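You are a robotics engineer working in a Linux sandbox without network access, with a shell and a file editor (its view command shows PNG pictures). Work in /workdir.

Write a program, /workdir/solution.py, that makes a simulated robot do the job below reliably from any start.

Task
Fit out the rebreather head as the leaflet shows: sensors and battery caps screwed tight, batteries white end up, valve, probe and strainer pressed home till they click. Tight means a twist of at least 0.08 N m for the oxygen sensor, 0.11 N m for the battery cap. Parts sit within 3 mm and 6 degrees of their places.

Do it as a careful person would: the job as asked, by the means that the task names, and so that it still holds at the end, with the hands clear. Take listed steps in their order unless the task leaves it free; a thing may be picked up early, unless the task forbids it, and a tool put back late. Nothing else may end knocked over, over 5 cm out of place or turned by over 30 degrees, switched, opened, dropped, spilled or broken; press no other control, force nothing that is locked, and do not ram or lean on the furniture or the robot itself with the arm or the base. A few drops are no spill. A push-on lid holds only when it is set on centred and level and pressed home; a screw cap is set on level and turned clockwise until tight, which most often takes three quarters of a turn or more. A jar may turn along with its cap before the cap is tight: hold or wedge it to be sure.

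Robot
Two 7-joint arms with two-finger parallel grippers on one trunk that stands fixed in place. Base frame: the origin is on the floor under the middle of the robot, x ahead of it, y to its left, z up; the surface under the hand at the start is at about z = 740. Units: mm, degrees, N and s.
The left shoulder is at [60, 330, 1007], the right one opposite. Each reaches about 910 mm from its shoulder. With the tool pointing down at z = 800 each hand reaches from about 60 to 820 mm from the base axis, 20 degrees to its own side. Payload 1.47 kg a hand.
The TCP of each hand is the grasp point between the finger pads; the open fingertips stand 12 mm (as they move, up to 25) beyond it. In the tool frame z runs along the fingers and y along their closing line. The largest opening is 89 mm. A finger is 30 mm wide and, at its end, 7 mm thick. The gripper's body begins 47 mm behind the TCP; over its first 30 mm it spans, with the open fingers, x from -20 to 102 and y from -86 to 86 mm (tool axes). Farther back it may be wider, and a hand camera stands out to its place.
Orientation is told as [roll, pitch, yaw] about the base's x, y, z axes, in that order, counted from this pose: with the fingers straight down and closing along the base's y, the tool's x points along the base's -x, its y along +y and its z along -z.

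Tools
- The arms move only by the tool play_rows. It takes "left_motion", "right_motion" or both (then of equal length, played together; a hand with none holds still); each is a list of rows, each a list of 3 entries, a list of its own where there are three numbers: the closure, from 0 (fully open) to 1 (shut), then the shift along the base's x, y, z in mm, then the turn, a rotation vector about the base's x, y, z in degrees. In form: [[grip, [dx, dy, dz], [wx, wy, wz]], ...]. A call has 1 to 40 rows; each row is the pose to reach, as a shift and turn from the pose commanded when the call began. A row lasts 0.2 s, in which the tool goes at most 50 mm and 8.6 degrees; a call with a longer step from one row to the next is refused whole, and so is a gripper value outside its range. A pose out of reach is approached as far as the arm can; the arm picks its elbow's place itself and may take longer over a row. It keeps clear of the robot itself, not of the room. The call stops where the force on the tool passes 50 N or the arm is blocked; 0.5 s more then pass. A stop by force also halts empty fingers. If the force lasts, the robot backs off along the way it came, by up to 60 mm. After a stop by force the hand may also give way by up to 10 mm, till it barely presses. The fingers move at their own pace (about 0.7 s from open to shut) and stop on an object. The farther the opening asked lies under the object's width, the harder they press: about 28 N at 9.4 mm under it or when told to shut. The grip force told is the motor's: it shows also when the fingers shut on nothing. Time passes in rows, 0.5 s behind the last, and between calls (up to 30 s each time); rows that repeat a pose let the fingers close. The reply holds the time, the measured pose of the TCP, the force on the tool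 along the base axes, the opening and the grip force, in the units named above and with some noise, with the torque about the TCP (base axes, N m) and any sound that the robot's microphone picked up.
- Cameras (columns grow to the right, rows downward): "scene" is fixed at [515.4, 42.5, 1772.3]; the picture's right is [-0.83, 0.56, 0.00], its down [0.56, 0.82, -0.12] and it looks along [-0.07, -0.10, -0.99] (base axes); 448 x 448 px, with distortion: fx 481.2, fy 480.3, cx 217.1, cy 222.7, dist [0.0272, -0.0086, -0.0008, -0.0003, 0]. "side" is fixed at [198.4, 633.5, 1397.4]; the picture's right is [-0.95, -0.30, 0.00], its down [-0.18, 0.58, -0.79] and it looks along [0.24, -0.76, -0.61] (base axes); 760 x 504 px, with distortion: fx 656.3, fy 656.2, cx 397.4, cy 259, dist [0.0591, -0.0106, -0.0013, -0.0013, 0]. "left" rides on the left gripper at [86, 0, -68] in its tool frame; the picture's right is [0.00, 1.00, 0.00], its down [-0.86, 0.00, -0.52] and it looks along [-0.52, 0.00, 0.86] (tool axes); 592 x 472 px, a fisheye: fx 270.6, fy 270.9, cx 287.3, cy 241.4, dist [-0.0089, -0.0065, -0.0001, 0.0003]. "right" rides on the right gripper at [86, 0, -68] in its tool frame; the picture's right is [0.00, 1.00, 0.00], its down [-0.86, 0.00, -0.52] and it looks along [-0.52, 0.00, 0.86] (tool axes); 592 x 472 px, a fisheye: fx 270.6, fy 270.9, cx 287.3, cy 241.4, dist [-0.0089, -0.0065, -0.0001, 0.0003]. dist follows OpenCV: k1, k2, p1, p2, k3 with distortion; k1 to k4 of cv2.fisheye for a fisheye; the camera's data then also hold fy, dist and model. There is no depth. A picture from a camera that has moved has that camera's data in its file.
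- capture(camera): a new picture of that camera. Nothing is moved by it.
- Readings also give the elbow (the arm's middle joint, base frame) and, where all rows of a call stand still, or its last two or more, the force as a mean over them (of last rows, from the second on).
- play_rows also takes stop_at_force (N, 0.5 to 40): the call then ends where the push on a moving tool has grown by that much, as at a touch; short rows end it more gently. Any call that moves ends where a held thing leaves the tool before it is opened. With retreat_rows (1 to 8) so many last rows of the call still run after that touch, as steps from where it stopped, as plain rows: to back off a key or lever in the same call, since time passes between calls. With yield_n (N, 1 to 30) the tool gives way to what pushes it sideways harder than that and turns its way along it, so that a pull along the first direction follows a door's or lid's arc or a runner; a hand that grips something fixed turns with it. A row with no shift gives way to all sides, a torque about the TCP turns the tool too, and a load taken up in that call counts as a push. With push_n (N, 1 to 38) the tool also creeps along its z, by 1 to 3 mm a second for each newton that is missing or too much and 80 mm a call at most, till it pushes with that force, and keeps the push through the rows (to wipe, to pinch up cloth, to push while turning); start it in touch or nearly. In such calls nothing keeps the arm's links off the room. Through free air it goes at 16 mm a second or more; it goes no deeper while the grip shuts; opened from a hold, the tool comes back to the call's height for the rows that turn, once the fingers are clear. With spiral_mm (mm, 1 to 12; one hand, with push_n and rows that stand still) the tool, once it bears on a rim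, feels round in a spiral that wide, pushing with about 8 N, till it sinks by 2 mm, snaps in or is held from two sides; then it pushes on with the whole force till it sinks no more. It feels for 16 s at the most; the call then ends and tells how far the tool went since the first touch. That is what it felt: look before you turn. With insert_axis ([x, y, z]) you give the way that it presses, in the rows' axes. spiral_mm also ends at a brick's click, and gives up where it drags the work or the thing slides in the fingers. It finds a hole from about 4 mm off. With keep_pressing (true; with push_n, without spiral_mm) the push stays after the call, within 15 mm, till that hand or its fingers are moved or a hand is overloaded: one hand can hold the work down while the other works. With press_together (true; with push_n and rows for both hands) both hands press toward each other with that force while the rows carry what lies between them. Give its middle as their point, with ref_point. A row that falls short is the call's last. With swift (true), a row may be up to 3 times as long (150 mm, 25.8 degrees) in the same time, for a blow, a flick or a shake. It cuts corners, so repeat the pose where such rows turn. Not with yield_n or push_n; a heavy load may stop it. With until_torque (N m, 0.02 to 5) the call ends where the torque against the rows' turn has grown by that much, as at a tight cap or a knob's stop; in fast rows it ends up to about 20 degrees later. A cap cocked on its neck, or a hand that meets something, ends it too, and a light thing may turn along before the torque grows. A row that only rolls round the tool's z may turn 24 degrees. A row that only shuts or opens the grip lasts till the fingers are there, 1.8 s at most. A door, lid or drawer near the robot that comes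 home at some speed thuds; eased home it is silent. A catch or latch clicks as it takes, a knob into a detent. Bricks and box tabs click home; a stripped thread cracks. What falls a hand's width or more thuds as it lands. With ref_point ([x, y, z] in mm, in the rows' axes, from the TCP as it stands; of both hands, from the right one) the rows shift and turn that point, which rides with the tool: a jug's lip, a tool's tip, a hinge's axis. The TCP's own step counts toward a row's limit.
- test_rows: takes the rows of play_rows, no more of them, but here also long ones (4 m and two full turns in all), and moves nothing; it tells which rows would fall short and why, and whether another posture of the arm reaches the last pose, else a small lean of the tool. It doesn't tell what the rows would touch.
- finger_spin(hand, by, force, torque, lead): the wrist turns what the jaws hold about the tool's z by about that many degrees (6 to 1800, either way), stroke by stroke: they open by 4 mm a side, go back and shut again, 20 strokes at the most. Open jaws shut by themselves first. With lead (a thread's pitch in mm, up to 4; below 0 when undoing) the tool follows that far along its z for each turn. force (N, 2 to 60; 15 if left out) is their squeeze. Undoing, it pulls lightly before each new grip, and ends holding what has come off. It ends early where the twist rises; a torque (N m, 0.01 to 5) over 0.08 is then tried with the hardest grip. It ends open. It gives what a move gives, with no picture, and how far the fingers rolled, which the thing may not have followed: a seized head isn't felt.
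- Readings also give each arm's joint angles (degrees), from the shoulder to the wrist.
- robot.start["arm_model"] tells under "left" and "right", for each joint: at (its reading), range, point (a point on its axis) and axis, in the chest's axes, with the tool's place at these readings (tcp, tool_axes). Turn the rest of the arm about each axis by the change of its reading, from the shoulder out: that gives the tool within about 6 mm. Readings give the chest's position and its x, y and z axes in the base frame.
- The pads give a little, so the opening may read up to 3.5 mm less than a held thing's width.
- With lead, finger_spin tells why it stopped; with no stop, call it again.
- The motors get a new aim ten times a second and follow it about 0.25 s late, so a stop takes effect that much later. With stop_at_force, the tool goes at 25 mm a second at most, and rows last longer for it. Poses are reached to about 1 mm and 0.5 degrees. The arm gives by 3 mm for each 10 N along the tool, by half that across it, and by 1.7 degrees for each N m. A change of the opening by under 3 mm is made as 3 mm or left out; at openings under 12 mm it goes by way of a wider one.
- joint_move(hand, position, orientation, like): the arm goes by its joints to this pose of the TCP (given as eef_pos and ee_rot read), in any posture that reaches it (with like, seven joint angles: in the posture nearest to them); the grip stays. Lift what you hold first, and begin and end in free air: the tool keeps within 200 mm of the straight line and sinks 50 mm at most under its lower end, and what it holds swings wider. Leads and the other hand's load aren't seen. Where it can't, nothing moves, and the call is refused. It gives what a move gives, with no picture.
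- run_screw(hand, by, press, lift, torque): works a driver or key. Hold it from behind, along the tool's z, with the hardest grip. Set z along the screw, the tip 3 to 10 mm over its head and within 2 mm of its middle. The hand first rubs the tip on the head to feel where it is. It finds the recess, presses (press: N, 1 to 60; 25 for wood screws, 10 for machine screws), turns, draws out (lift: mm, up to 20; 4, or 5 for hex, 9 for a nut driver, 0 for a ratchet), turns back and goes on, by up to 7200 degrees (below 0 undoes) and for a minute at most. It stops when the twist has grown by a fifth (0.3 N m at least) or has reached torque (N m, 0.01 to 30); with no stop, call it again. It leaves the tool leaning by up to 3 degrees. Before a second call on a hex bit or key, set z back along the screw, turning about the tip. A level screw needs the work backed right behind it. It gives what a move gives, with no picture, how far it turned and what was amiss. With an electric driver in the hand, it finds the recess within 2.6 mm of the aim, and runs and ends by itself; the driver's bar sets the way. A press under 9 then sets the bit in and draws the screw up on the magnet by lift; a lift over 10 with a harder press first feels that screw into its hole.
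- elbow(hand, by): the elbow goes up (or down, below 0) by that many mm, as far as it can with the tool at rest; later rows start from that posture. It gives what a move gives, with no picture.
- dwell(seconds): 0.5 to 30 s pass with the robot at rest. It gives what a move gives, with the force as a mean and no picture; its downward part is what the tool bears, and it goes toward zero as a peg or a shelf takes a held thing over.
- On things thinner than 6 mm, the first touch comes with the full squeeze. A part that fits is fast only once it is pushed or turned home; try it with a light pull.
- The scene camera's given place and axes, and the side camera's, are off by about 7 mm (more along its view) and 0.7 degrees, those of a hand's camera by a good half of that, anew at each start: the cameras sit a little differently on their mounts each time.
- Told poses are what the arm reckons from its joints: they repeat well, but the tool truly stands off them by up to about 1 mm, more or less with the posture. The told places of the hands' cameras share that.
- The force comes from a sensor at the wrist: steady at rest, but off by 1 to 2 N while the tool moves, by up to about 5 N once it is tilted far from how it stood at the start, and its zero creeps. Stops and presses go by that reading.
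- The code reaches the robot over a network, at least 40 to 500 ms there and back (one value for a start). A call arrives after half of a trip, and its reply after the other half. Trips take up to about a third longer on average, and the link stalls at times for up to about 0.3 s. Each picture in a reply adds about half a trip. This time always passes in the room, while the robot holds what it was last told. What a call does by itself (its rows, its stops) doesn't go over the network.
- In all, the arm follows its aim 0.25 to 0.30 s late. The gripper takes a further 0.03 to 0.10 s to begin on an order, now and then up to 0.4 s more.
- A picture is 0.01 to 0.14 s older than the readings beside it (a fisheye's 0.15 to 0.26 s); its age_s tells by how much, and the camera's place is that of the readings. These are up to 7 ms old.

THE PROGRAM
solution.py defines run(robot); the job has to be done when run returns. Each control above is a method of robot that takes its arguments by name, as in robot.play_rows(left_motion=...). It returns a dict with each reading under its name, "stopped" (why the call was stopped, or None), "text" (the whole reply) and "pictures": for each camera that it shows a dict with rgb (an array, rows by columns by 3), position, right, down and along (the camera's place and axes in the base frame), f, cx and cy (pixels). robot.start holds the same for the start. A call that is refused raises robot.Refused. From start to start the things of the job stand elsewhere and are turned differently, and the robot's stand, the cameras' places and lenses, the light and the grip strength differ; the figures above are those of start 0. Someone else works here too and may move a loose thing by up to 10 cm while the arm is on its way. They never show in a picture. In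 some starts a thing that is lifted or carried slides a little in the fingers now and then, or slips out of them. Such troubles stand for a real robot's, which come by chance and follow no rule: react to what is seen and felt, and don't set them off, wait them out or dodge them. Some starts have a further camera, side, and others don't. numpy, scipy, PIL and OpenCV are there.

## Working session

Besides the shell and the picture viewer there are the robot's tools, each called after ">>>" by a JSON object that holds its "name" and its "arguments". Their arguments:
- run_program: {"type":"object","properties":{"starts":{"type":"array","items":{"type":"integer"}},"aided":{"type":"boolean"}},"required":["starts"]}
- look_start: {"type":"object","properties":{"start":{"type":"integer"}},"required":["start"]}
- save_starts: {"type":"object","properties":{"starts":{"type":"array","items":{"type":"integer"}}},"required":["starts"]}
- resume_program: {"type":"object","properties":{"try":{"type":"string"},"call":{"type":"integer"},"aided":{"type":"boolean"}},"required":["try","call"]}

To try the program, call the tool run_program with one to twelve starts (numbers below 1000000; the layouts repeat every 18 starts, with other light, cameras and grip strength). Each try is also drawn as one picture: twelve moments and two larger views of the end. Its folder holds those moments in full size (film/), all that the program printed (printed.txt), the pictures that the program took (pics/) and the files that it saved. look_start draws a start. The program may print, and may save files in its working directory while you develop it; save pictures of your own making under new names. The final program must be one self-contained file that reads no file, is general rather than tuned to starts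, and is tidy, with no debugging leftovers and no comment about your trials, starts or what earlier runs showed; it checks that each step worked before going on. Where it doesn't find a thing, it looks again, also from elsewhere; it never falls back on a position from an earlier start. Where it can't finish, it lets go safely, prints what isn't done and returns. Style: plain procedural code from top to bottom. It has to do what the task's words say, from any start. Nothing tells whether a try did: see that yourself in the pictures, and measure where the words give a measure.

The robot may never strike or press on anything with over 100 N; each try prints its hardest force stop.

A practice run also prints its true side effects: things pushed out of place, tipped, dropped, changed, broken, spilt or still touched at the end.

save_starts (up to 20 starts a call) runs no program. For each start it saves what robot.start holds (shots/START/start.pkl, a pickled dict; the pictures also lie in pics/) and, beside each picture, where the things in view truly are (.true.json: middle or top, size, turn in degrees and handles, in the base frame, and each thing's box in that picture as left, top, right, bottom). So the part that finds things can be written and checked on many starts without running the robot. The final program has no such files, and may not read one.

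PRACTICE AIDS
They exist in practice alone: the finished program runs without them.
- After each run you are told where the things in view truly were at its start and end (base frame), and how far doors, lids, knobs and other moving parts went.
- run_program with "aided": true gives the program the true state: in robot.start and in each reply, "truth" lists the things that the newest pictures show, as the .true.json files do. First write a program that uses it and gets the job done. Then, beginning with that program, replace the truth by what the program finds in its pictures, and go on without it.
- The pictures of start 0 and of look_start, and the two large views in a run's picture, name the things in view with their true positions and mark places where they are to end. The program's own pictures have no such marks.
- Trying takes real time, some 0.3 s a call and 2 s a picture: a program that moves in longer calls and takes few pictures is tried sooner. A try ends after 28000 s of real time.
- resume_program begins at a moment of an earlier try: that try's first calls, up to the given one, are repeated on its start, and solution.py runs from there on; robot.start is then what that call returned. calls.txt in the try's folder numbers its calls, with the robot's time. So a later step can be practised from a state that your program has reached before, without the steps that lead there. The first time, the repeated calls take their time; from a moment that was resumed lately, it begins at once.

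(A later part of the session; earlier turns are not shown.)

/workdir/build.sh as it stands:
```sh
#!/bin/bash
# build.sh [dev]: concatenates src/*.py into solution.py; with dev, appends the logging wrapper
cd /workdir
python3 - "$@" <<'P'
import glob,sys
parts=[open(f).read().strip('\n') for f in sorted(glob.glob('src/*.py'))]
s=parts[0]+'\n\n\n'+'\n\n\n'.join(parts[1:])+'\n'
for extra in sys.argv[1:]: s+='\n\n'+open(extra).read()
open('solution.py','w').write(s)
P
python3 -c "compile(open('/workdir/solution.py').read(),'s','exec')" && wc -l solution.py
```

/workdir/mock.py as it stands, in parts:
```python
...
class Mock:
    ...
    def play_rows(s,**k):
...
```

```bash
cd /workdir && cmp solution.py sol_035.py && echo same && wc solution.py && ls
```

```text
same
 2104 12815 95624 solution.py
__pycache__
ba_head.py
build.sh
cal005.pkl
calib0.pkl
caprows.pkl
caps.pkl
cases011.pkl
chk_bat.py
dbg.py
dbg_battery.pkl
dbg_probe.pkl
dbg_sensor.pkl
dbg_tube.pkl
dbg_valve.pkl
dev.py
dev_survey.py
devwrap.py
e1.py
e2.py
e3.py
e4.py
e5.py
e6.py
e7.py
e8.py
ed.py
ev.py
exp.py
exp2.py
exp3.py
groups011.pkl
handovers.pkl
lg.sh
m_motion_old.py
mem.log
mk_loose.py
mk_truth.py
mock.py
mont.py
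mt.py
mt2.py
mt_random.txt
off.py
p1.py
p2.py
p3.py
pics
ps.log
real_worlds.pkl
resume.json
resume.py
rl.py
rs.py
runs
rworlds.pkl
shots
sol_020.py
sol_022.py
sol_025.py
sol_030.py
sol_035.py
solution.py
src
src_020
src_022
src_024
src_025
st.py
start0
strainers.pkl
t1.py
t2.py
t3.py
t4.py
t5.py
t6.py
t7.py
t8.py
t9.py
tilted.pkl
tools_cam.py
tools_mont.py
tools_truth.py
tracks.pkl
truth_parts.pkl
u1.py
u10.pkl
u10.py
u11.py
u12.py
u13.py
u14.py
u15.py
u16.py
u17.py
u18.py
u19.py
u2.py
u20.py
u21.py
u22.py
u23.py
u24.py
u25.py
u26.py
u27.py
u28.py
u29.py
u3.py
u30.py
u31.py
u32.py
u33.py
u34.py
u35.py
u36.py
u37.py
u38.py
u39.py
u4.py
u40.py
u41.py
u42.py
u43.py
u44.py
u45.py
u46.py
u47.py
u48.py
u49.py
u5.py
u50.py
u51.py
u52.py
u53.py
u54.py
u55.py
u56.py
u57.py
u58.py
u59.py
u6.py
u60.pkl
u60.py
u61.py
u62.py
u63.py
u64.py
u65.py
u66.py
u7.py
u8.py
u9.py
v
worlds.pkl
x1.py
```

```bash
cd /workdir && cat src/j_tasks*
```

```text
# The job


def make_way(hand):
    """Takes the other hand out of this one's way."""
    if not arrived(other(hand), rest_pose(other(hand))):
        travel({other(hand): rest_pose(other(hand))})


def close_on(hand, hold, pose):
    """Feels its way to a pose and shuts the fingers on a part."""
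    start = tool(hand)
    stopped = move(hand, *pose, step=5, rest=1, stop_at_force=5)
    if not (stopped and length(tool(hand)[0] - pose[0]) > 2.5):
        opening = width(hand)
        set_opening(hand, 0)
        if -4.2 < width(hand) - hold["width"] < 2.5:
            world["held"][hand] = in_frame(in_base(hold, *pose), *tool(hand))
            world["held"][hand]["position"][1] = hold["position"][1]
            return
        set_opening(hand, opening)
    world["failed"].append((hand, *pose))
    move(hand, *start)
    raise Setback(f"the {hand} hand missed the {hold['kind']}")


def release(hand, gap=RELEASE_GAP):
    set_opening(hand, world["held"].pop(hand)["width"] + gap)


def pick(hand, part, holds):
    """Takes a part up, unless a close look shows that none of the holds will do."""
    make_way(hand)
    _, hold, pose, gap = best_grasp(hand, part, holds)
    set_opening(hand, hold["width"] + gap, wait=False)
    inspect(hand, part, pose)
    _, hold, pose, gap = best_grasp(hand, part, holds)
    if hold is None:
        return False
    set_opening(hand, hold["width"] + gap, wait=False)
    travel({hand: backed_off(pose, APPROACH)})
    close_on(hand, hold, pose)
    world["loose"] = [p for p in world["loose"] if p is not part]
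    lift = UP if part["axes"][2, 2] > 0.7 else -pose[1][:, 2]
    shift_by(hand, 25 * lift, step=12)
    return True


def hand_over(giver, taken):
    """Passes a part from a side hold to the other hand, which takes it by the top."""
    taker = other(giver)
    giving, taking, spin = meeting(giver, taken)
    set_opening(taker, taken["width"] + TAKING_GAP, wait=False)
    travel({giver: giving})
    travel({taker: backed_off(taking, APPROACH + 15)})
    follow_side_hold(giver, [look(hand) for hand in HANDS])
    hold, pose = deepest_taking(world["held"][giver], taken, spin)
    if hold is None:
        raise Setback(f"the {taken['kind']} lies badly in the {giver} hand")
    position, axes = tool(giver)
    taking = position + axes @ pose[0], axes @ pose[1]
    move(taker, *backed_off(taking, 30))
    close_on(taker, hold, taking)
    release(giver, TAKING_GAP)
    move(giver, *backed_off(tool(giver), 60))
    return taker


def put_down(hand):
    """Sets a held part down on a free spot."""
    make_way(hand)
    pose = parking(hand)
    travel({hand: (pose[0] + 20 * UP, pose[1])})
    move(hand, pose[0] - 13 * UP, step=4, stop_at_force=3)
    world["loose"].append(dict(in_base(world["held"][hand], *tool(hand)), parked=True))
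    release(hand)
    move(hand, *backed_off(tool(hand), APPROACH))


def free_hands():
    for hand in list(world["held"]):
        put_down(hand)


def carry_off(part):
    """Takes a part to a free spot; returns whether a hand could get at it."""
    holds = carrying_holds(part["kind"])
    cost, hand = min((best_grasp(hand, part, holds)[0], hand) for hand in HANDS)
    if cost < np.inf and pick(hand, part, holds):
        put_down(hand)
    return cost < np.inf


def secure():
    """A part that lies aslant over an edge may roll away, so it is laid on the board at once."""
    for part in world["loose"]:
        if 0.25 < abs(part["axes"][2, 2]) < 0.75:
            carry_off(part)


def rearrange(wanted):
    """Takes one of some parts that cannot be had as they lie, or else a neighbour, to a free spot."""
    gaps = [min(distance_to(solids([part], head=False), middle(w)) for w in wanted) for part in world["loose"]]
    gaps = np.add(gaps, [60 * ("parked" in part) for part in world["loose"]])
    if not any(carry_off(part) for part in [world["loose"][i] for i in np.argsort(gaps) if gaps[i] < 70]):
        raise Setback(f"the {wanted[0]['kind']} is out of reach")


def fetch(place):
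    """Brings a part for a place into a hand that can set it in; returns that hand."""
    kind = PLACES[place][0]
    for _ in range(5):
        wanted = [part for part in world["loose"] if part["kind"] == kind]
        if not wanted:
            raise Setback(f"no {kind} is to be seen")
        cost, *way = plan(wanted, ways_to(place))
        if cost == np.inf:
            rearrange(wanted)
            continue
        part, hand, holds, taken = way
        if pick(hand, part, holds):
            return hand_over(hand, taken) if taken else hand
    raise Setback(f"no {kind} can be taken")


def foot_level(hand):
    return in_base(world["held"][hand], *tool(hand))["position"][2] - world["head"][2]


def pose_over(hand, place, level):
    """The pose nearest to the present one that has the held part upright over its place."""
    hold, target, axes = world["held"][hand], at_place(place, level), tool(hand)[1]
    if hold["kind"] == "bar":
        return tool_pose(target, hold)
    axes = turn(swing(axes @ hold["axes"][:, 2], UP)) @ axes
    return target["position"] - axes @ hold["position"], axes


def line_up(hand, place):
    """Looks at the head and at the held part, and brings the part just over its socket."""
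    for level in (PLACES[place][2] + 14, PLACES[place][2] + 5):
        view = look(hand)
        track_head(view)
        follow_top_hold(view)
        move(hand, *pose_over(hand, place, level), step=12, rest=3)


def feel_for_hole(hand, place):
    """From a touch on the rim, searches for the hole; or, if the touch came at the wrong height, corrects the hold."""
    hold, excess = world["held"][hand], foot_level(hand) - PLACES[place][2]
    if abs(excess) < 2.7:
        zero = load(hand)
        stay(hand, 2, push_n=14 if hold["kind"] in PRESSES else 8, spiral_mm=3, insert_axis=[0, 0, -1])
        shift_by(hand, ARM_GIVE * (load(hand) - zero) * UP, rest=2)
    elif abs(excess) < 8:
        sight = hold["position"] - world["mount"][hand][0]
        hold["position"] = hold["position"] - excess * sight / (sight @ hold["axes"][:, 2])


def set_in(hand, place):
    """Lowers the held part into its socket and pushes it to its seat."""
    kind, _, rim, seat, _ = PLACES[place]
    make_way(hand)
    cost, _, pose, _ = best_placing(hand, place, dict(world["held"][hand], cost=0))
    if cost == np.inf:
        raise Setback(f"the {kind} cannot be set in as it is held")
    travel({hand: hover(hand, pose[0] + (rim - seat + 25) * UP, pose[1])})
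    inside = rim - min(0.5 * (rim - seat), 4)
    for _ in range(4):
        line_up(hand, place)
        spot, axes = pose_over(hand, place, seat - 8)
        move(hand, spot, axes, step=2.5, stop_at_force=4)
        if foot_level(hand) > seat + 2:
            press(hand, spot, 10 if kind in PRESSES else 5, foot_level(hand) - seat)
        if foot_level(hand) > inside:
            feel_for_hole(hand, place)
        if seat - 4 < foot_level(hand) < inside:
            if not clicked() and (kind in PRESSES or foot_level(hand) > seat + 2):
                press(hand, spot, 24 if kind in PRESSES else 8, foot_level(hand) - seat + 3)
            if foot_level(hand) < seat + (8 if kind in PRESSES else 4):
                world["fitted"][place] = seat
                return
        shift_by(hand, (rim + 20 - foot_level(hand)) * UP, step=12, rest=3)
    raise Setback(f"the {kind} did not go into its socket")


def let_go(hand):
    release(hand)
    shift_by(hand, 30 * UP, step=15, rest=3)


def upright_holds(kind):
    """Holds along a part's axis; one that leans a little reaches farther."""
    return [dict(hold, cost=10 * hold["cost"]) for hold in top_holds(kind, (0, 1, -1, 2, -2))]


def screw_tight(hand, place):
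    """Takes a part that is set in along its axis and turns it until it is tight."""
    kind, _, _, seat, home = PLACES[place]
    part = at_place(place, world["fitted"][place])
    options = {h: cheapest(h, part, upright_holds(kind), obstacles(middle(part), part), (12,), 10) for h in HANDS}
    hand = min(HANDS, key=lambda h: options[h][0] - 2 * (h == hand))
    cost, hold, pose, gap = options[hand]
    if cost == np.inf:
        raise Setback(f"no hand reaches the {kind} from above")
    make_way(hand)
    set_opening(hand, hold["width"] + gap, wait=False)
    travel({hand: eased(hand, *backed_off(pose, 30), limit=648)})
    track_head(look(hand))
    position = pose[0] + at_place(place, world["fitted"][place])["position"] - part["position"]
    if move(hand, position, pose[1], step=5, rest=1, stop_at_force=5):
        shift_by(hand, 30 * UP)
        raise Setback(f"the {kind} is not where it was set in")
    for _ in range(4):
        reply = send("finger_spin", hand=hand, by=1800, torque=TORQUES[kind], lead=THREAD_LEAD)
        world["turned"][place] += abs(reply.get("fingers rolled", 0))
        if reply["stopped"]:
            break
    set_opening(hand, hold["width"] + gap, wait=False)
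    move(hand, *eased(hand, *backed_off(tool(hand), 30), limit=648), step=15, rest=3)
    if "torque asked for" not in (reply["stopped"] or ""):
        raise Setback(f"the {kind} did not come tight")
    if world["turned"][place] < 180 * (seat - home) / THREAD_LEAD:
        raise Setback(f"the {kind} jammed before it was half way down its thread")
    world["fitted"][place] = home
    return hand


def press_home(hand, place):
    """Presses a part that is set in with the tips of the shut fingers until it clicks."""
    kind = PLACES[place][0]
    part = at_place(place, PLACES[place][4])
    pushers = [axial_hold(kind, pitch, height(kind), 0, abs(pitch) / 5) for pitch in (0, 5, -5, 10, -10)]
    beyond = fingertip(0) - fingertip(GRIPS[kind][2]) + 8
    pushers = [dict(pusher, width=0, position=pusher["position"] + beyond * UP) for pusher in pushers]
    options = {h: cheapest(h, part, pushers, obstacles(middle(part)), (0,), 15) for h in HANDS}
    hand = min(HANDS, key=lambda h: options[h][0] - 2 * (h == hand))
    cost, _, pose, _ = options[hand]
    if cost == np.inf:
        raise Setback(f"no hand reaches the {kind} from above")
    make_way(hand)
    travel({hand: (pose[0] + 15 * UP, pose[1])})
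    track_head(look(hand))
    set_opening(hand, 0)
    position = pose[0] + at_place(place, PLACES[place][4])["position"] - part["position"]
    move(hand, position + 8 * UP, pose[1])
    move(hand, position - 5 * UP, step=2.5, stop_at_force=3)
    at_its_stop = press(hand, position, 34, 12) > 34 and abs(tool(hand)[0][2] - position[2] + 8) < 1.6
    move(hand, position + 12 * UP, pose[1])
    set_opening(hand, 50, wait=False)
    move(hand, position + 20 * UP, rest=3)
    if not (clicked() or at_its_stop):
        raise Setback(f"the {kind} did not click")
    return hand


def fill(place):
    """Sets a part into its place unless it is there, makes it fast, and sees that it is right."""
    kind, hand = PLACES[place][0], None
    if place not in world["fitted"]:
        hand = fetch(place)
        set_in(hand, place)
        let_go(hand)
    if kind in TORQUES:
        hand = screw_tight(hand, place)
    if kind in PRESSES and not clicked():
        hand = press_home(hand, place)
    if hand:
        view = look(hand)
        track_head(view)
        if not seen_in_place(place, [view]):
            raise Setback(f"the {kind} is not seen in its place")


def first_try(place):
    secure()
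    fill(place)


def further_try(place):
    """After a setback, the table is looked over anew."""
    free_hands()
    survey(place)
    fill(place)


def clear_away():
    free_hands()
    for hand in HANDS:
        travel({hand: rest_pose(hand)})


def succeeds(tries, step, *arguments):
    """Tries a step up to so many times; returns whether it got through without a setback."""
    for _ in range(tries):
        try:
            step(*arguments)
            return True
        except Setback as setback:
            print(*arguments, f"({setback})")
    return False


def begin(robot):
    start = robot.start
    world.update(robot=robot, reading=start, sounds=[], loose=[], failed=[], fitted={}, held={})
    world.update(grip={}, commanded={}, shoulder={}, mount={}, gain={}, turned=dict.fromkeys(PLACES, 0))
    for hand in HANDS:
        picture, (position, axes) = start["pictures"][hand], tool(hand)
        camera = np.column_stack([picture[name] for name in ("right", "down", "along")])
        world["mount"][hand] = (picture["position"] - position) @ axes, axes.T @ camera
        world["shoulder"][hand] = np.add(start["chest position"], start["arm_model"][hand]["point"][0])
        world["grip"][hand] = 0.0


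def run(robot):
    begin(robot)
    to_do = list(PLACES)
    has_bearings = succeeds(2, get_bearings)
    while has_bearings and to_do:
        place = to_do[0]
        world["sounds"].clear()
        if not (succeeds(1, first_try, place) or succeeds(RETRIES, further_try, place)):
            break
        to_do.pop(0)
        if "pop" in world["sounds"]:
            to_do[:0] = [pressed for pressed in PRESSES if pressed in world["fitted"] and pressed != place]
    succeeds(3, clear_away)
    print("Not done: " + ", ".join(to_do) if to_do else "The head is fitted out.")
```

```bash
cd /workdir && ls -t runs | head -12; ls runs/038* ; cat runs/038*/printed.txt | head -80; cat resume.py; cat rs.py; cat resume.json | head -c 600; ls -t *.py | head
```

```text
038_start720016
037_start720016
036_start720016
035_start720016
034_start720016
033_start720016
032_start720016
031_start720016
030_start720014
030_start720003
030_start720015
030_start720011
calls.txt
film
film.png
printed.txt
solution.py
pushed [645.9, -103.1, 852.9] [-4.5, -3.1, 26.3] [] [816.0]
free [645.5, -103.8, 853.8] [-0.4, -0.2, -0.3] [] [817.0]
regrasped [645.5, -104.0, 853.7] [-0.2, -0.4, -0.3] [] [817.0]
up [645.5, -104.0, 853.7] [0.1, 0.1, -2.5] [] [817.0]
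up [645.5, -104.0, 854.3] [0.4, 0.3, -6.3] [] [817.0]
up [645.4, -103.9, 856.1] [-0.5, 0.0, -6.4] [] [819.0]
up [645.7, -104.0, 857.2] [-0.7, -0.1, -6.2] [] [820.0]
up [646.1, -103.5, 864.7] [-3.4, -1.1, 0.8] ['heard: pop'] [828.0]
up [646.8, -103.2, 865.0] [-1.7, -0.6, 3.8] [] [828.0]
up [646.3, -103.5, 864.3] [1.8, 1.4, 0.7] [] [827.0]
up [645.3, -104.1, 865.4] [-0.1, 0.5, 0.4] [] [828.0]
def _resume():
    """restores the world of the last look before the moment of resuming"""
    import json
    cfg = json.load(open("/workdir/resume.json"))[str(_START)]
    V = []
    with open(f"/workdir/runs/{cfg['try']}/views.pkl", "rb") as f:
        while True:
            try: v = pickle.load(f); v.pop("png"); V.append(v)
            except EOFError: break
    return V[cfg["view"]], cfg
def dev_run(robot):
    v, cfg = _resume()
    world.update(v["world"]); world.update(robot=robot, reading=robot.start)
    if "arm_model" not in robot.start: robot.start["arm_model"] = pickle.load(open("/workdir/shots/0/start.pkl", "rb"))["arm_model"]
    for k, x in cfg.get("extra", {}).items(): world.setdefault(k, x)
    send("dwell", seconds=0.5)
    globals()["robot"] = robot
    exec(open("/workdir/" + cfg["code"]).read(), globals())
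"""rs.py TRY VIEW CODEFILE: sets up a resume and prints the call number"""
import json,sys,re,os
t,view,code=sys.argv[1],int(sys.argv[2]),sys.argv[3]
cfg=json.load(open('resume.json')) if os.path.exists('resume.json') else {}
cfg[t.split('start')[1]]={'try':t,'view':view,'code':code}
json.dump(cfg,open('resume.json','w'))
caps=[l.split() for l in open(f'runs/{t}/calls.txt') if 'capture' in l]
print(caps[view])
{"21": {"try": "014_start21", "view": 53, "code": "x1.py"}}solution.py
sol_035.py
sol_030.py
u66.py
u65.py
u64.py
chk_bat.py
sol_025.py
mt.py
u62.py
```

```bash
cd /workdir && tail -40 runs/038*/calls.txt | cut -c1-260; cat src/g_* | head -260
```

```text
231 667.8 s play_rows
232 671.4 s play_rows
233 671.4 s capture
234 671.5 s capture
235 672.8 s play_rows
236 675.0 s play_rows
237 676.2 s play_rows
238 677.2 s play_rows
239 678.4 s play_rows
240 682.0 s play_rows
241 684.4 s play_rows
242 684.4 s capture
243 686.7 s play_rows
244 686.8 s capture
245 688.5 s play_rows
246 689.9 s play_rows
247 691.1 s play_rows
248 692.3 s play_rows
249 693.4 s play_rows
250 694.6 s play_rows
251 696.2 s play_rows
252 699.5 s play_rows
253 700.6 s play_rows
254 701.8 s play_rows
255 703.0 s play_rows
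256 704.2 s play_rows
257 705.3 s play_rows
258 706.3 s play_rows
259 707.6 s play_rows
260 708.8 s play_rows
261 709.9 s play_rows
262 710.9 s play_rows
263 712.1 s play_rows
264 713.3 s play_rows
265 714.5 s play_rows
266 715.6 s play_rows
267 716.9 s play_rows
268 718.0 s play_rows
269 719.2 s play_rows
270 720.4 s play_rows
# Finding the parts


def colour_scores(views, kind, positions, axes):
    """For many poses of a part: the share of its outside that has the right colour, and how much that covers."""
    points, normals, areas, colours = skin(kind)
    points, normals = placed(points, positions, axes), normals @ np.swapaxes(axes, -1, -2)
    groups = (colours[:, None] == np.unique(colours)).astype(float)
    areas = areas / np.sqrt(groups @ (areas @ groups)) * np.where(np.isin(colours, ("white", "steel")), 0.3, 1)
    shown, matched = 0, 0
    for view in views:
        weights = np.maximum(dot(normals, unit(view["eye"] - points))[..., 0], 0) * areas
        shown += weights.sum(axis=1)
        matched += np.sum(weights * colour_match(view, colours, np.swapaxes(project(view, points), 0, 1)).T, axis=1)
    return matched / shown, (matched - 0.45 * shown) / (0.55 * len(views) * areas.sum() / 4)


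def fit(part, views, bodies, reaches=(5, 4, 3, 2, 2), leeway=(20, 20, 20, 30, 30, 30), basis=np.eye(3), pivot=None):
    """Fits a part's pose to its edges. Leeway is the expected error in mm and degrees along basis."""
    part, moved, leeway = dict(part), np.zeros(6), np.array(leeway, float)
    centre = middle(part) if pivot is None else pivot
    for reach in reaches:
        pieces = [outline_errors(view, part, bodies, reach) for view in views]
        points, errors, slopes, found = (np.concatenate(column) for column in zip(*pieces))
        weight = trust(errors, found, reach)
        rows = np.hstack([slopes @ basis, np.radians(np.cross(points - centre, slopes)) @ basis]) * weight[:, None]
        change = solve([rows, np.diag(1 / leeway)], [errors * weight, -moved / leeway])
        moved += change
        rotation, shift = turn(basis @ change[3:]), basis @ change[:3]
        part["position"] = centre + shift + rotation @ (part["position"] - centre)
        part["axes"], centre = rotation @ part["axes"], centre + shift
    part["edges"] = agreement(errors, found)
    part["colour"] = colour_scores(views, part["kind"], part["position"][None], part["axes"][None])[0][0]
    return part


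def gap_under(part):
    points = shell(part)
    return (points[:, 2] - ground(points)).min()


def on_ground(part):
    """A part that is seen just over the ground, or in it, is put onto it. The sleeve's ends are alike."""
    if part["kind"] == "sleeve" and part["axes"][2, 2] < 0:
        part = end_for_end(part)
    gap = gap_under(part)
    return dict(part, position=part["position"] - gap * UP * (abs(gap) < 3.5))


def refine(part, views, bodies):
    """Fits a loose part to close views; one that nearly stands or lies level is taken to do so if that fits."""
    seen = fit(part, views, bodies, (7, 5, 3, 2, 2))
    axis = seen["axes"][:, 2]
    level = np.sign(axis[2]) * UP if abs(axis[2]) > 0.7 else unit(across(axis, UP))
    if angle(axis, level) < 10:
        axes = turn(swing(axis, level)) @ seen["axes"]
        settled = dict(seen, position=middle(seen) - level * height(part["kind"]) / 2, axes=axes)
        settled = fit(settled, views, bodies, (2, 2), (5, 5, 5, 0.05, 0.05, 30))
        seen = settled if settled["edges"] > seen["edges"] - 0.04 else seen
    return on_ground(seen)


def merit(part):
    return part["colour"] + part["edges"]


def likelihood(part):
    """The merit of a fit, less a doubt if the part is upside down or off the ground."""
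    afloat = np.clip(abs(gap_under(part)) / 5 - 0.8, 0, 1) * (part["kind"] != "bar")
    return merit(part) - 0.08 * (part["axes"][2, 2] < -0.7) - 0.15 * afloat


def behind_leaflet(eye, points):
    spot = world["leaflet"]
    eye, points = ((p - spot[:3]) @ turn(spot[3] * UP) @ frame(LEAFLET_SLOPE, AHEAD) for p in (eye, points))
    crossing = eye + (points - eye) * (eye[0] / (eye[0] - points[:, :1]))
    return (points[:, 0] > -4) & (abs(crossing[:, 1]) < LEAFLET_HALF + 4) & (crossing[:, 2] < LEAFLET_LENGTH + 4)


def best_views(views, point, bodies, count):
    """Near views that show the space around a point from different sides."""
    around = point + np.vstack([np.zeros(3), 14 * heading(spread(0, 360, 60))]) + 8 * UP
    around = around[distance_to(bodies, around) > 0]
    wide = point + 36 * heading(spread(0, 360, 45))
    good, chosen = [], []
    for view in views:
        if visible(view, wide).all() and not behind_leaflet(view["eye"], point[None]).any():
            if visible(view, around, bodies).sum() > 0.7 * len(around):
                good.append(view)
    sights = np.reshape([view["eye"] - point for view in good], (-1, 3))
    costs = length(sights)
    for _ in range(min(count, len(good))):
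        best = costs.argmin()
        chosen.append(good[best])
        costs += 5 * np.maximum(30 - angle(sights, sights[best]), 0)
        costs[best] = np.inf
    return chosen


def work_space(breadth):
    """A grid of points over the part of the table where things can lie."""
    points = standing(grid(marks(-250, 330, 5), marks(-breadth, breadth, 5), [5, 15, 28, 44]), world["board"])
    points[:, 2] += ground(points) - TABLE_Z
    local = (points - world["leaflet"][:3]) @ turn(world["leaflet"][3] * UP)
    in_leaflet = (abs(local[:, 1]) < LEAFLET_HALF + 4) & (local @ np.cross(LEFT, LEAFLET_SLOPE) > -4)
    return points[~in_leaflet]


def unexplained(view, bodies):
    """Which pixels of a view show neither its own hand nor one of some solids."""
    mask = np.zeros(view["image"].shape[:2], np.float32)
    cv2.circle(mask, (round(view["cx"]), round(view["cy"])), round(view["f"] * 1.03), 1, -1)
    shapes = [placed(box_shell(low, high, 50), *view["tool"]) for low, high in zip(*boxes_in_view(view))]
    for stack, position, axes in bodies:
        shapes += [placed(cylinder_shell(*section[:3]), position, axes) for section in stack]
    for points in shapes:
        cv2.fillConvexPoly(mask, cv2.convexHull(project(view, points).round().astype(np.int32)), 0)
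    return cv2.erode(mask, np.ones((3, 3)))


def seeds(views, colour, points, bodies):
    """Points at which several views show a patch of a colour, the surest and nearest to the board first."""
    votes, counts = 0, 0
    for view in views:
        mask = unexplained(view, bodies)
        match = colour_map(view, colour) / np.float32(64)
        patches = cv2.blur(match * mask, (5, 5)) * np.clip(2 - 4 * cv2.blur(match, (91, 91)), 0, 1)
        both = sample(np.dstack([patches, mask]), project(view, points))
        votes, counts = votes + both[:, 0], counts + both[:, 1]
    agreed = votes / (counts + 1.5)
    points, agreed = points[agreed > 0.2], agreed[agreed > 0.2]
    beyond = length(np.maximum(abs(points - world["board"][:3])[:, :2] - BOARD_HALF, 0))
    points, found = points[np.argsort(np.minimum(beyond, 100) / 300 - agreed)], []
    while len(points) and len(found) < 14:
        found.append(points[0])
        points = points[length(points[:, :2] - points[0, :2]) > 28]
    return found


def rough_poses(views, kind, seed, level):
    """Resting poses of a part that explain the colours, with the point at a level over its foot near a seed."""
    random = np.random.default_rng(0)
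    if kind == "bar":
        axes = turn((world["head"][3] + np.arange(-90, 90, 15))[:, None] * UP)
    else:
        leaning = [heading(spread(0, 360, 45)) + slope * UP for slope in (-0.55, 0.55)]
        axes = frame(np.vstack([UP, -UP, heading(spread(0, 360, 22.5)), *leaning]), [0.6, 0.7, 0.4])
    keys = np.tile(seed, (len(axes), 1))
    for shift, lean, tries, keep in ((10, 0, 32, 12), (7, 10, 32, 9), (4, 10, 32, 7), (2.5, 6, 24, 6), (1.5, 3, 24, 5)):
        noise = (random.normal(size=(2, len(axes), tries, 3)) * (np.arange(tries) > 0)[:, None]).reshape(2, -1, 3)
        axes = turn(lean * noise[0] * ([0, 0, 1] if kind == "bar" else 1)) @ np.repeat(axes, tries, axis=0)
        keys = np.repeat(keys, tries, axis=0) + shift * noise[1] * [1, 1, 0]
        points = placed(skin(kind)[0], keys - level * axes[..., 2], axes)
        keys[:, 2] -= (points[..., 2] - ground(points)).min(axis=1) - 11 * (kind == "bar")
        tilts = angle(axes[..., 2], UP)
        scores = colour_scores(views, kind, keys - level * axes[..., 2], axes)[1]
        scores -= 0.003 * abs((tilts + 45) % 90 - 45) + 0.1 * (tilts > 135)
        tops = tries * np.arange(len(scores) // tries) + scores.reshape(-1, tries).argmax(axis=1)
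        best = []
        for i in tops[np.argsort(-scores[tops])]:
            if len(best) < keep and all(angle(axes[i, :, 2], axes[j, :, 2]) > 30 or kind == "bar" for j in best):
                best.append(i)
        keys, axes, scores = keys[best], axes[best], scores[best]
    good = scores > max(-0.12, scores[0] - 0.4)
    return [dict(kind=kind, position=k - level * a[:, 2], axes=a) for k, a in zip(keys[good], axes[good])]


def best_fit(guesses, views, bodies):
    """The best of some guesses at a part after fitting; it may leave its resting pose if that fits better."""
    fits = [fit(part, views, bodies, (4, 3, 2), (4, 4, 2, 3, 3, 10)) for part in guesses]
    for count in (2, 1, 1):
        fits = sorted(fits, key=likelihood, reverse=True)[:count]
        fits += [fit(part, views, bodies, (5, 4, 3, 2, 2)) for part in fits]
    return max(fits, key=likelihood, default=None)


def plausible(part):
    return part is not None and part["edges"] > 0.42 and part["colour"] > 0.42 and merit(part) > 1.1


def missing(kind):
    """How many parts of a kind are neither in place, nor in a hand, nor found."""
    open_places = [place for place in PLACES if PLACES[place][0] == kind and place not in world["fitted"]]
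    return len(open_places) - sum(part["kind"] == kind for part in [*world["held"].values(), *world["loose"]])


def select(candidates):
    """The best candidates that don't overlap, no more of a kind than are missing."""
    chosen = []
    for part in sorted(candidates, key=merit, reverse=True):
        wanted = sum(p["kind"] == part["kind"] for p in chosen) < missing(part["kind"])
        if wanted and distance_to(solids(chosen, head=False), middle(part)) > 4:
            chosen.append(part)
    return chosen


def find_parts(views, colour, points, others):
    """The loose parts that a colour gives away. They are sought on the head last."""
    kinds = {kind: level for kind, level in KEY_COLOURS[colour].items() if missing(kind) > 0}
    found, bodies, count = [], solids(others), sum(map(missing, kinds))
    for on_head in (False, True):
        if len(select(found)) >= count:
            break
        for seed in seeds(views, colour, points, solids(others, head=not on_head)):
            sure = [part for part in select(found) if merit(part) > 1.5]
            near = best_views(views, seed, bodies, 4)
            if len(sure) < count and len(near) > 1 and distance_to(solids(sure, head=False), seed) > 8:
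                fits = [best_fit(rough_poses(near[:3], kind, seed, kinds[kind]), near, bodies) for kind in kinds]
                found += [part for part in fits if plausible(part) and distance_to(bodies, middle(part)) > 4]
    return [on_ground(part) for part in select(found)]


def find_loose_parts(views, breadth=480):
    """Adds the missing parts that lie within some breadth to either side of the board's middle."""
    points = work_space(breadth)
    for colour in KEY_COLOURS:
        world["loose"] += find_parts(views, colour, points, world["loose"] + fitted_parts())
```

```bash
cd /workdir && cat runs/038*/solution.py; for r in 035 036 037; do echo == $r; cat runs/${r}_*/printed.txt; done; grep -n "def press" -A32 solution.py | head -60; grep -n "def clicked" -A6 solution.py
```

```text
def run(robot):
    def show(tag, r):
        T = r.get("truth") or []
        T = T["things"] if isinstance(T, dict) else T
        print(tag, r["right_eef_pos"], r["right_contact_force"], [l[:20] for l in r["text"].split("\n") if l.startswith(("heard", "stopped"))], [t["centre"][2] for t in T if "probe" in t["name"]])
    def go(dz, k=0.25, g=1.0, n=3):
        return robot.play_rows(right_motion=[[g, [0.93 * k * dz, 0.36 * k * dz, dz], [0, 0, 0]]] * n)
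    robot.play_rows(right_motion=[[1.0, [0, 0, 0], [0, 0, 0]]] * 2, push_n=14, spiral_mm=3, insert_axis=[0, 0, -1])
    for dz in (-8, -6, -4, -3):
        r = go(dz)
    show("pushed", r)
    go(21)
    go(0, g=0.72, n=1)
    go(20, 0, 0.72)
    go(-22, 0, 0.72)
    show("free", go(2, 0, 0.72))
    show("regrasped", go(0, n=1))
    for i in range(8):
        show("up", go(1.5, 0))
== 035
start 866.1 [-0.5, -0.3, 0.1] [] [([646.0, -103.0, 829.0], 2), ([580.0, -80.0, 797.0], 0)]
spiral 853.6 [-0.1, -0.5, 0.6] ['the right tool went since the first touch: [0.5, 0.5, -8.8]', 'heard: snap', 'stopped in row 2 (right hand): it sank and bears again, or is held fro'] [([646.0, -104.0, 816.0], 0), ([580.0, -80.0, 797.0], 0)]
down 853.5 [-2.7, -1.3, 10.8] [] [([646.0, -104.0, 816.0], 0), ([580.0, -80.0, 797.0], 0)]
down 853.4 [-4.1, -2.8, 18.1] [] [([646.0, -103.0, 816.0], 0), ([580.0, -80.0, 797.0], 0)]
down 853.3 [-4.5, -3.0, 23.0] [] [([646.0, -103.0, 816.0], 1), ([580.0, -80.0, 797.0], 0)]
down 853.0 [-4.3, -2.9, 25.7] [] [([647.0, -103.0, 816.0], 2), ([580.0, -80.0, 797.0], 0)]
back 853.1 [0.4, 0.2, 4.5] [] [([647.0, -103.0, 817.0], 2), ([580.0, -80.0, 797.0], 0)]
up 853.1 [1.9, 1.0, 1.9] [] [([646.0, -103.0, 817.0], 2), ([580.0, -80.0, 797.0], 0)]
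up 853.1 [2.6, 1.2, 0.4] [] [([646.0, -103.0, 817.0], 1), ([580.0, -80.0, 797.0], 0)]
up 853.1 [2.3, 1.0, -0.2] [] [([646.0, -103.0, 817.0], 1), ([580.0, -80.0, 797.0], 0)]
up 853.1 [2.9, 1.3, -0.2] [] [([646.0, -103.0, 817.0], 1), ([580.0, -80.0, 797.0], 0)]
up 853.2 [3.3, 1.5, -0.1] [] [([646.0, -104.0, 817.0], 1), ([580.0, -80.0, 797.0], 0)]
== 036
down 853.5 [-2.7, -1.3, 10.8] [] [816.0]
down 853.4 [-4.1, -2.8, 18.1] [] [816.0]
down 853.3 [-4.5, -3.0, 23.0] [] [816.0]
down 853.0 [-4.3, -2.9, 25.7] [] [816.0]
back 853.1 [1.8, 1.0, -0.2] [] [817.0]
up 853.1 [3.0, 1.6, -0.1] [] [817.0]
up 853.1 [2.7, 1.2, -0.2] [] [817.0]
up 853.4 [3.0, 1.5, -0.2] [] [817.0]
up 854.9 [3.0, 1.3, -0.4] [] [818.0]
up 855.8 [1.9, 1.5, -0.2] [] [819.0]
up 861.5 [-1.6, -1.1, -0.3] [] [825.0]
up 864.6 [-3.5, -1.1, 1.1] ['heard: pop'] [828.0]
up 865.1 [-0.7, -0.2, 0.0] [] [828.0]
up 867.3 [-0.3, -0.1, -0.1] [] [831.0]
== 037
spiral [645.3, -103.8, 853.6] [-0.1, -0.5, 0.6] [0.01, -0.12, 0.02] ['heard: snap', 'stopped in row 2 (ri'] [816.0]
up [645.3, -103.8, 853.6] [0.5, 0.2, -0.1] [0.04, -0.13, 0.02] [] [817.0]
up [645.7, -103.8, 856.2] [-0.3, 0.2, -0.5] [-0.01, -0.08, 0.02] [] [819.0]
up [645.9, -103.7, 861.1] [-2.7, -1.0, -0.3] [-0.06, 0.1, 0.03] [] [824.0]
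up [645.9, -103.7, 860.6] [-1.6, -0.6, 1.6] [-0.04, 0.03, 0.03] [] [823.0]
up [646.0, -103.9, 860.6] [-0.4, -0.1, 0.0] [-0.01, -0.07, 0.03] [] [823.0]
up [645.7, -103.8, 862.0] [-0.4, -0.1, -0.2] [0.01, -0.06, 0.03] [] [825.0]
up [645.7, -103.7, 864.5] [-0.6, -0.4, 1.0] [0.02, -0.03, 0.01] ['heard: pop'] [827.0]
up [645.7, -103.6, 865.3] [-0.3, -0.3, -0.2] [0.01, -0.06, 0.02] [] [828.0]
up [645.8, -103.7, 866.1] [-0.5, -0.3, -0.4] [0.03, -0.09, 0.02] [] [829.0]
640:def press(hand, spot, force, depth):
641-    """From a touch, presses down in steps until a click, a force or a depth; returns the force reached.
642-
643-    The arm gives way under the load, also outward, so its aim is moved to keep the TCP over a spot.
644-    The load is taken off again at the end.
645-    """
646-    (aim, axes), zero, lowest = commanded(hand), load(hand), tool(hand)[0][2] - depth
647-    step = 2.5 * UP + 0.5 * radial(hand, spot)
648-    for _ in range(30):
649-        aim = aim - step - 0.8 * across(tool(hand)[0] - spot, UP)
650-        if move(hand, aim, axes, rest=2):
651-            return 0
652-        world["commanded"][hand], reached = (aim, axes), load(hand) - zero
653-        if clicked() or reached > force or tool(hand)[0][2] < lowest:
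654-            break
655-    move(hand, tool(hand)[0], axes, step=5, rest=2)
656-    return reached
657-
658-
659-def set_opening(hand, opening, wait=True):
660-    """Sets the opening in mm, at once or along with the next move."""
661-    world["grip"][hand] = float(np.clip(1 - opening / FULL_OPENING, 0, 1))
662-    if wait:
663-        stay(hand, 1)
664-
665-
666-def flight_level():
667-    tops = [middle(part)[2] + height(part["kind"]) / 2 for part in world["loose"] + fitted_parts()]
668-    return max(tops + [TABLE_Z + SOCKETS["left battery"][2]]) + 18
669-
670-
671-def hover(hand, position, axes):
672-    """A pose raised until the hand and its load clear everything, and drawn back from the leaflet."""
--
2004:def press_home(hand, place):
2005-    """Presses a part that is set in with the tips of the shut fingers until it clicks."""
2006-    kind = PLACES[place][0]
2007-    part = at_place(place, PLACES[place][4])
2008-    pushers = [axial_hold(kind, pitch, height(kind), 0, abs(pitch) / 5) for pitch in (0, 5, -5, 10, -10)]
2009-    beyond = fingertip(0) - fingertip(GRIPS[kind][2]) + 8
2010-    pushers = [dict(pusher, width=0, position=pusher["position"] + beyond * UP) for pusher in pushers]
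2011-    options = {h: cheapest(h, part, pushers, obstacles(middle(part)), (0,), 15) for h in HANDS}
2012-    hand = min(HANDS, key=lambda h: options[h][0] - 2 * (h == hand))
2013-    cost, _, pose, _ = options[hand]
2014-    if cost == np.inf:
2015-        raise Setback(f"no hand reaches the {kind} from above")
2016-    make_way(hand)
2017-    travel({hand: (pose[0] + 15 * UP, pose[1])})
2018-    track_head(look(hand))
2019-    set_opening(hand, 0)
2020-    position = pose[0] + at_place(place, PLACES[place][4])["position"] - part["position"]
2021-    move(hand, position + 8 * UP, pose[1])
2022-    move(hand, position - 5 * UP, step=2.5, stop_at_force=3)
2023-    at_its_stop = press(hand, position, 34, 12) > 34 and abs(tool(hand)[0][2] - position[2] + 8) < 1.6
2024-    move(hand, position + 12 * UP, pose[1])
2025-    set_opening(hand, 50, wait=False)
2026-    move(hand, position + 20 * UP, rest=3)
2027-    if not (clicked() or at_its_stop):
2028-        raise Setback(f"the {kind} did not click")
2029-    return hand
501:def clicked():
502-    """Whether a part was heard to click home, and not to come out again."""
503-    return bool(world["sounds"]) and world["sounds"][-1] != "pop"
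504-
505-
506-def send(control, **arguments):
507-    """Calls a control of the robot and keeps its readings."""
```

```bash
cd /workdir && cat > solution.py <<'EOF'
def run(robot):
    def show(tag, r):
        T = r.get("truth") or []
        T = T["things"] if isinstance(T, dict) else T
        print(tag, r["right_eef_pos"], r["right_contact_force"], [l[:20] for l in r["text"].split("\n") if l.startswith(("heard", "stopped"))], [t["centre"][2] for t in T if "probe" in t["name"]])
    def go(dz, k=0.25, g=1.0, n=3):
        return robot.play_rows(right_motion=[[g, [0.93 * k * dz, 0.36 * k * dz, dz], [0, 0, 0]]] * n)
    show("spiral", robot.play_rows(right_motion=[[1.0, [0, 0, 0], [0, 0, 0]]] * 2, push_n=14, spiral_mm=3, insert_axis=[0, 0, -1]))
    show("opened", go(0, g=0.72, n=1))
    show("lifted", go(20, 0, 0.72))
    go(-22, 0, 0.72)
    show("free", go(2, 0, 0.72))
    show("regrasped", go(0, n=1))
    for i in range(8):
        show("up", go(1.5, 0))
EOF
```

```text
(no output)
```

>>> {"name": "resume_program", "arguments": {"try": "030_start720016", "call": 251, "aided": true}}

```text
start 720016: the program ran to its end; ended at 716 s after 14 calls; force stops 0; side effects: rb probe is still touched; picture: runs/039_start720016/film.png
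truly, at the start (base frame, mm): sensor contact bar middle [540.0, 115.0, 769.0], turned -90.0 degrees; battery middle [428.0, -302.0, 783.0], turned -10.0 degrees; battery middle [463.0, -169.0, 783.0], turned -83.0 degrees; centre tube middle [665.0, 273.0, 758.0], turned 167.0 degrees; water trap sleeve middle [481.0, 217.0, 765.0], turned 64.0 degrees; oxygen sensor middle [679.0, 74.0, 766.0], turned -9.0 degrees; oxygen sensor middle [441.0, -35.0, 766.0], turned 10.0 degrees; oxygen sensor middle [401.0, 31.0, 759.0], turned 159.0 degrees; battery cap middle [686.0, -336.0, 765.0], turned -143.0 degrees; battery cap middle [452.0, -118.0, 765.0], turned -100.0 degrees; solenoid valve middle [494.0, -348.0, 764.0], turned 71.0 degrees; temperature probe middle [430.0, -236.0, 759.0], turned -28.0 degrees; strainer cap middle [566.0, -308.0, 759.0], turned 55.0 degrees; rebreather head middle [580.0, -80.0, 797.0], turned -90.0 degrees; rebreather job board middle [555.0, -80.0, 754.0], turned -90.0 degrees
truly, at the end (base frame, mm): sensor contact bar middle [538.0, -80.0, 839.0], turned -89.0 degrees; battery middle [428.0, -302.0, 783.0], turned -10.0 degrees; battery middle [463.0, -169.0, 783.0], turned -83.0 degrees; centre tube middle [665.0, 273.0, 758.0], turned 167.0 degrees; water trap sleeve middle [481.0, 217.0, 765.0], turned 65.0 degrees; oxygen sensor middle [538.0, -80.0, 819.0], turned 136.0 degrees; oxygen sensor middle [537.0, -24.0, 819.0], turned -140.0 degrees; oxygen sensor middle [538.0, -136.0, 819.0], turned -116.0 degrees; battery cap middle [686.0, -336.0, 765.0], turned -143.0 degrees; battery cap middle [452.0, -118.0, 765.0], turned -100.0 degrees; solenoid valve middle [646.0, -58.0, 819.0], turned -145.0 degrees; temperature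 probe middle [645.0, -104.0, 828.0], turned 100.0 degrees; strainer cap middle [566.0, -308.0, 759.0], turned 55.0 degrees; rebreather head middle [580.0, -80.0, 797.0], turned -90.0 degrees; rebreather job board middle [555.0, -80.0, 754.0], turned -90.0 degrees; rebreather head leaflet middle [835.0, 0.0, 873.0], turned -95.0 degrees
spiral [645.3, -103.8, 853.6] [-0.1, -0.5, 0.6] ['heard: snap', 'stopped in row 2 (ri'] [816.0]
opened [645.3, -103.8, 853.5] [-0.5, -0.2, -0.1] [] [816.0]
lifted [646.0, -103.7, 873.5] [-0.5, -0.2, -0.1] [] [816.0]
free [646.2, -103.6, 853.6] [-0.5, -0.2, -0.1] [] [816.0]
regrasped [646.2, -103.6, 853.6] [-0.5, -0.1, -0.1] [] [816.0]
up [646.2, -103.6, 853.6] [0.0, 0.0, -2.5] [] [816.0]
up [645.9, -103.4, 854.0] [0.1, 0.3, -6.2] [] [817.0]
up [646.2, -103.4, 856.0] [-0.6, 0.1, -6.3] [] [819.0]
up [646.2, -103.2, 861.1] [-2.9, -1.0, -2.0] [] [824.0]
up [645.8, -103.5, 861.7] [1.6, 1.2, 0.8] [] [825.0]
up [645.6, -103.7, 861.7] [2.4, 1.6, -0.3] [] [825.0]
up [645.2, -103.9, 861.8] [2.3, 1.4, -1.4] [] [825.0]
up [645.1, -103.8, 864.9] [-0.4, -0.1, 0.0] ['heard: pop'] [828.0]
```

```bash
cd /workdir && ./build.sh && cmp solution.py sol_035.py && echo same && python -c "import ast;ast.parse(open('solution.py').read())"; ls runs | grep -c 8100; grep -n "truth\|open(\|pickle" solution.py | head
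```

```text
2104 solution.py
same
0
```

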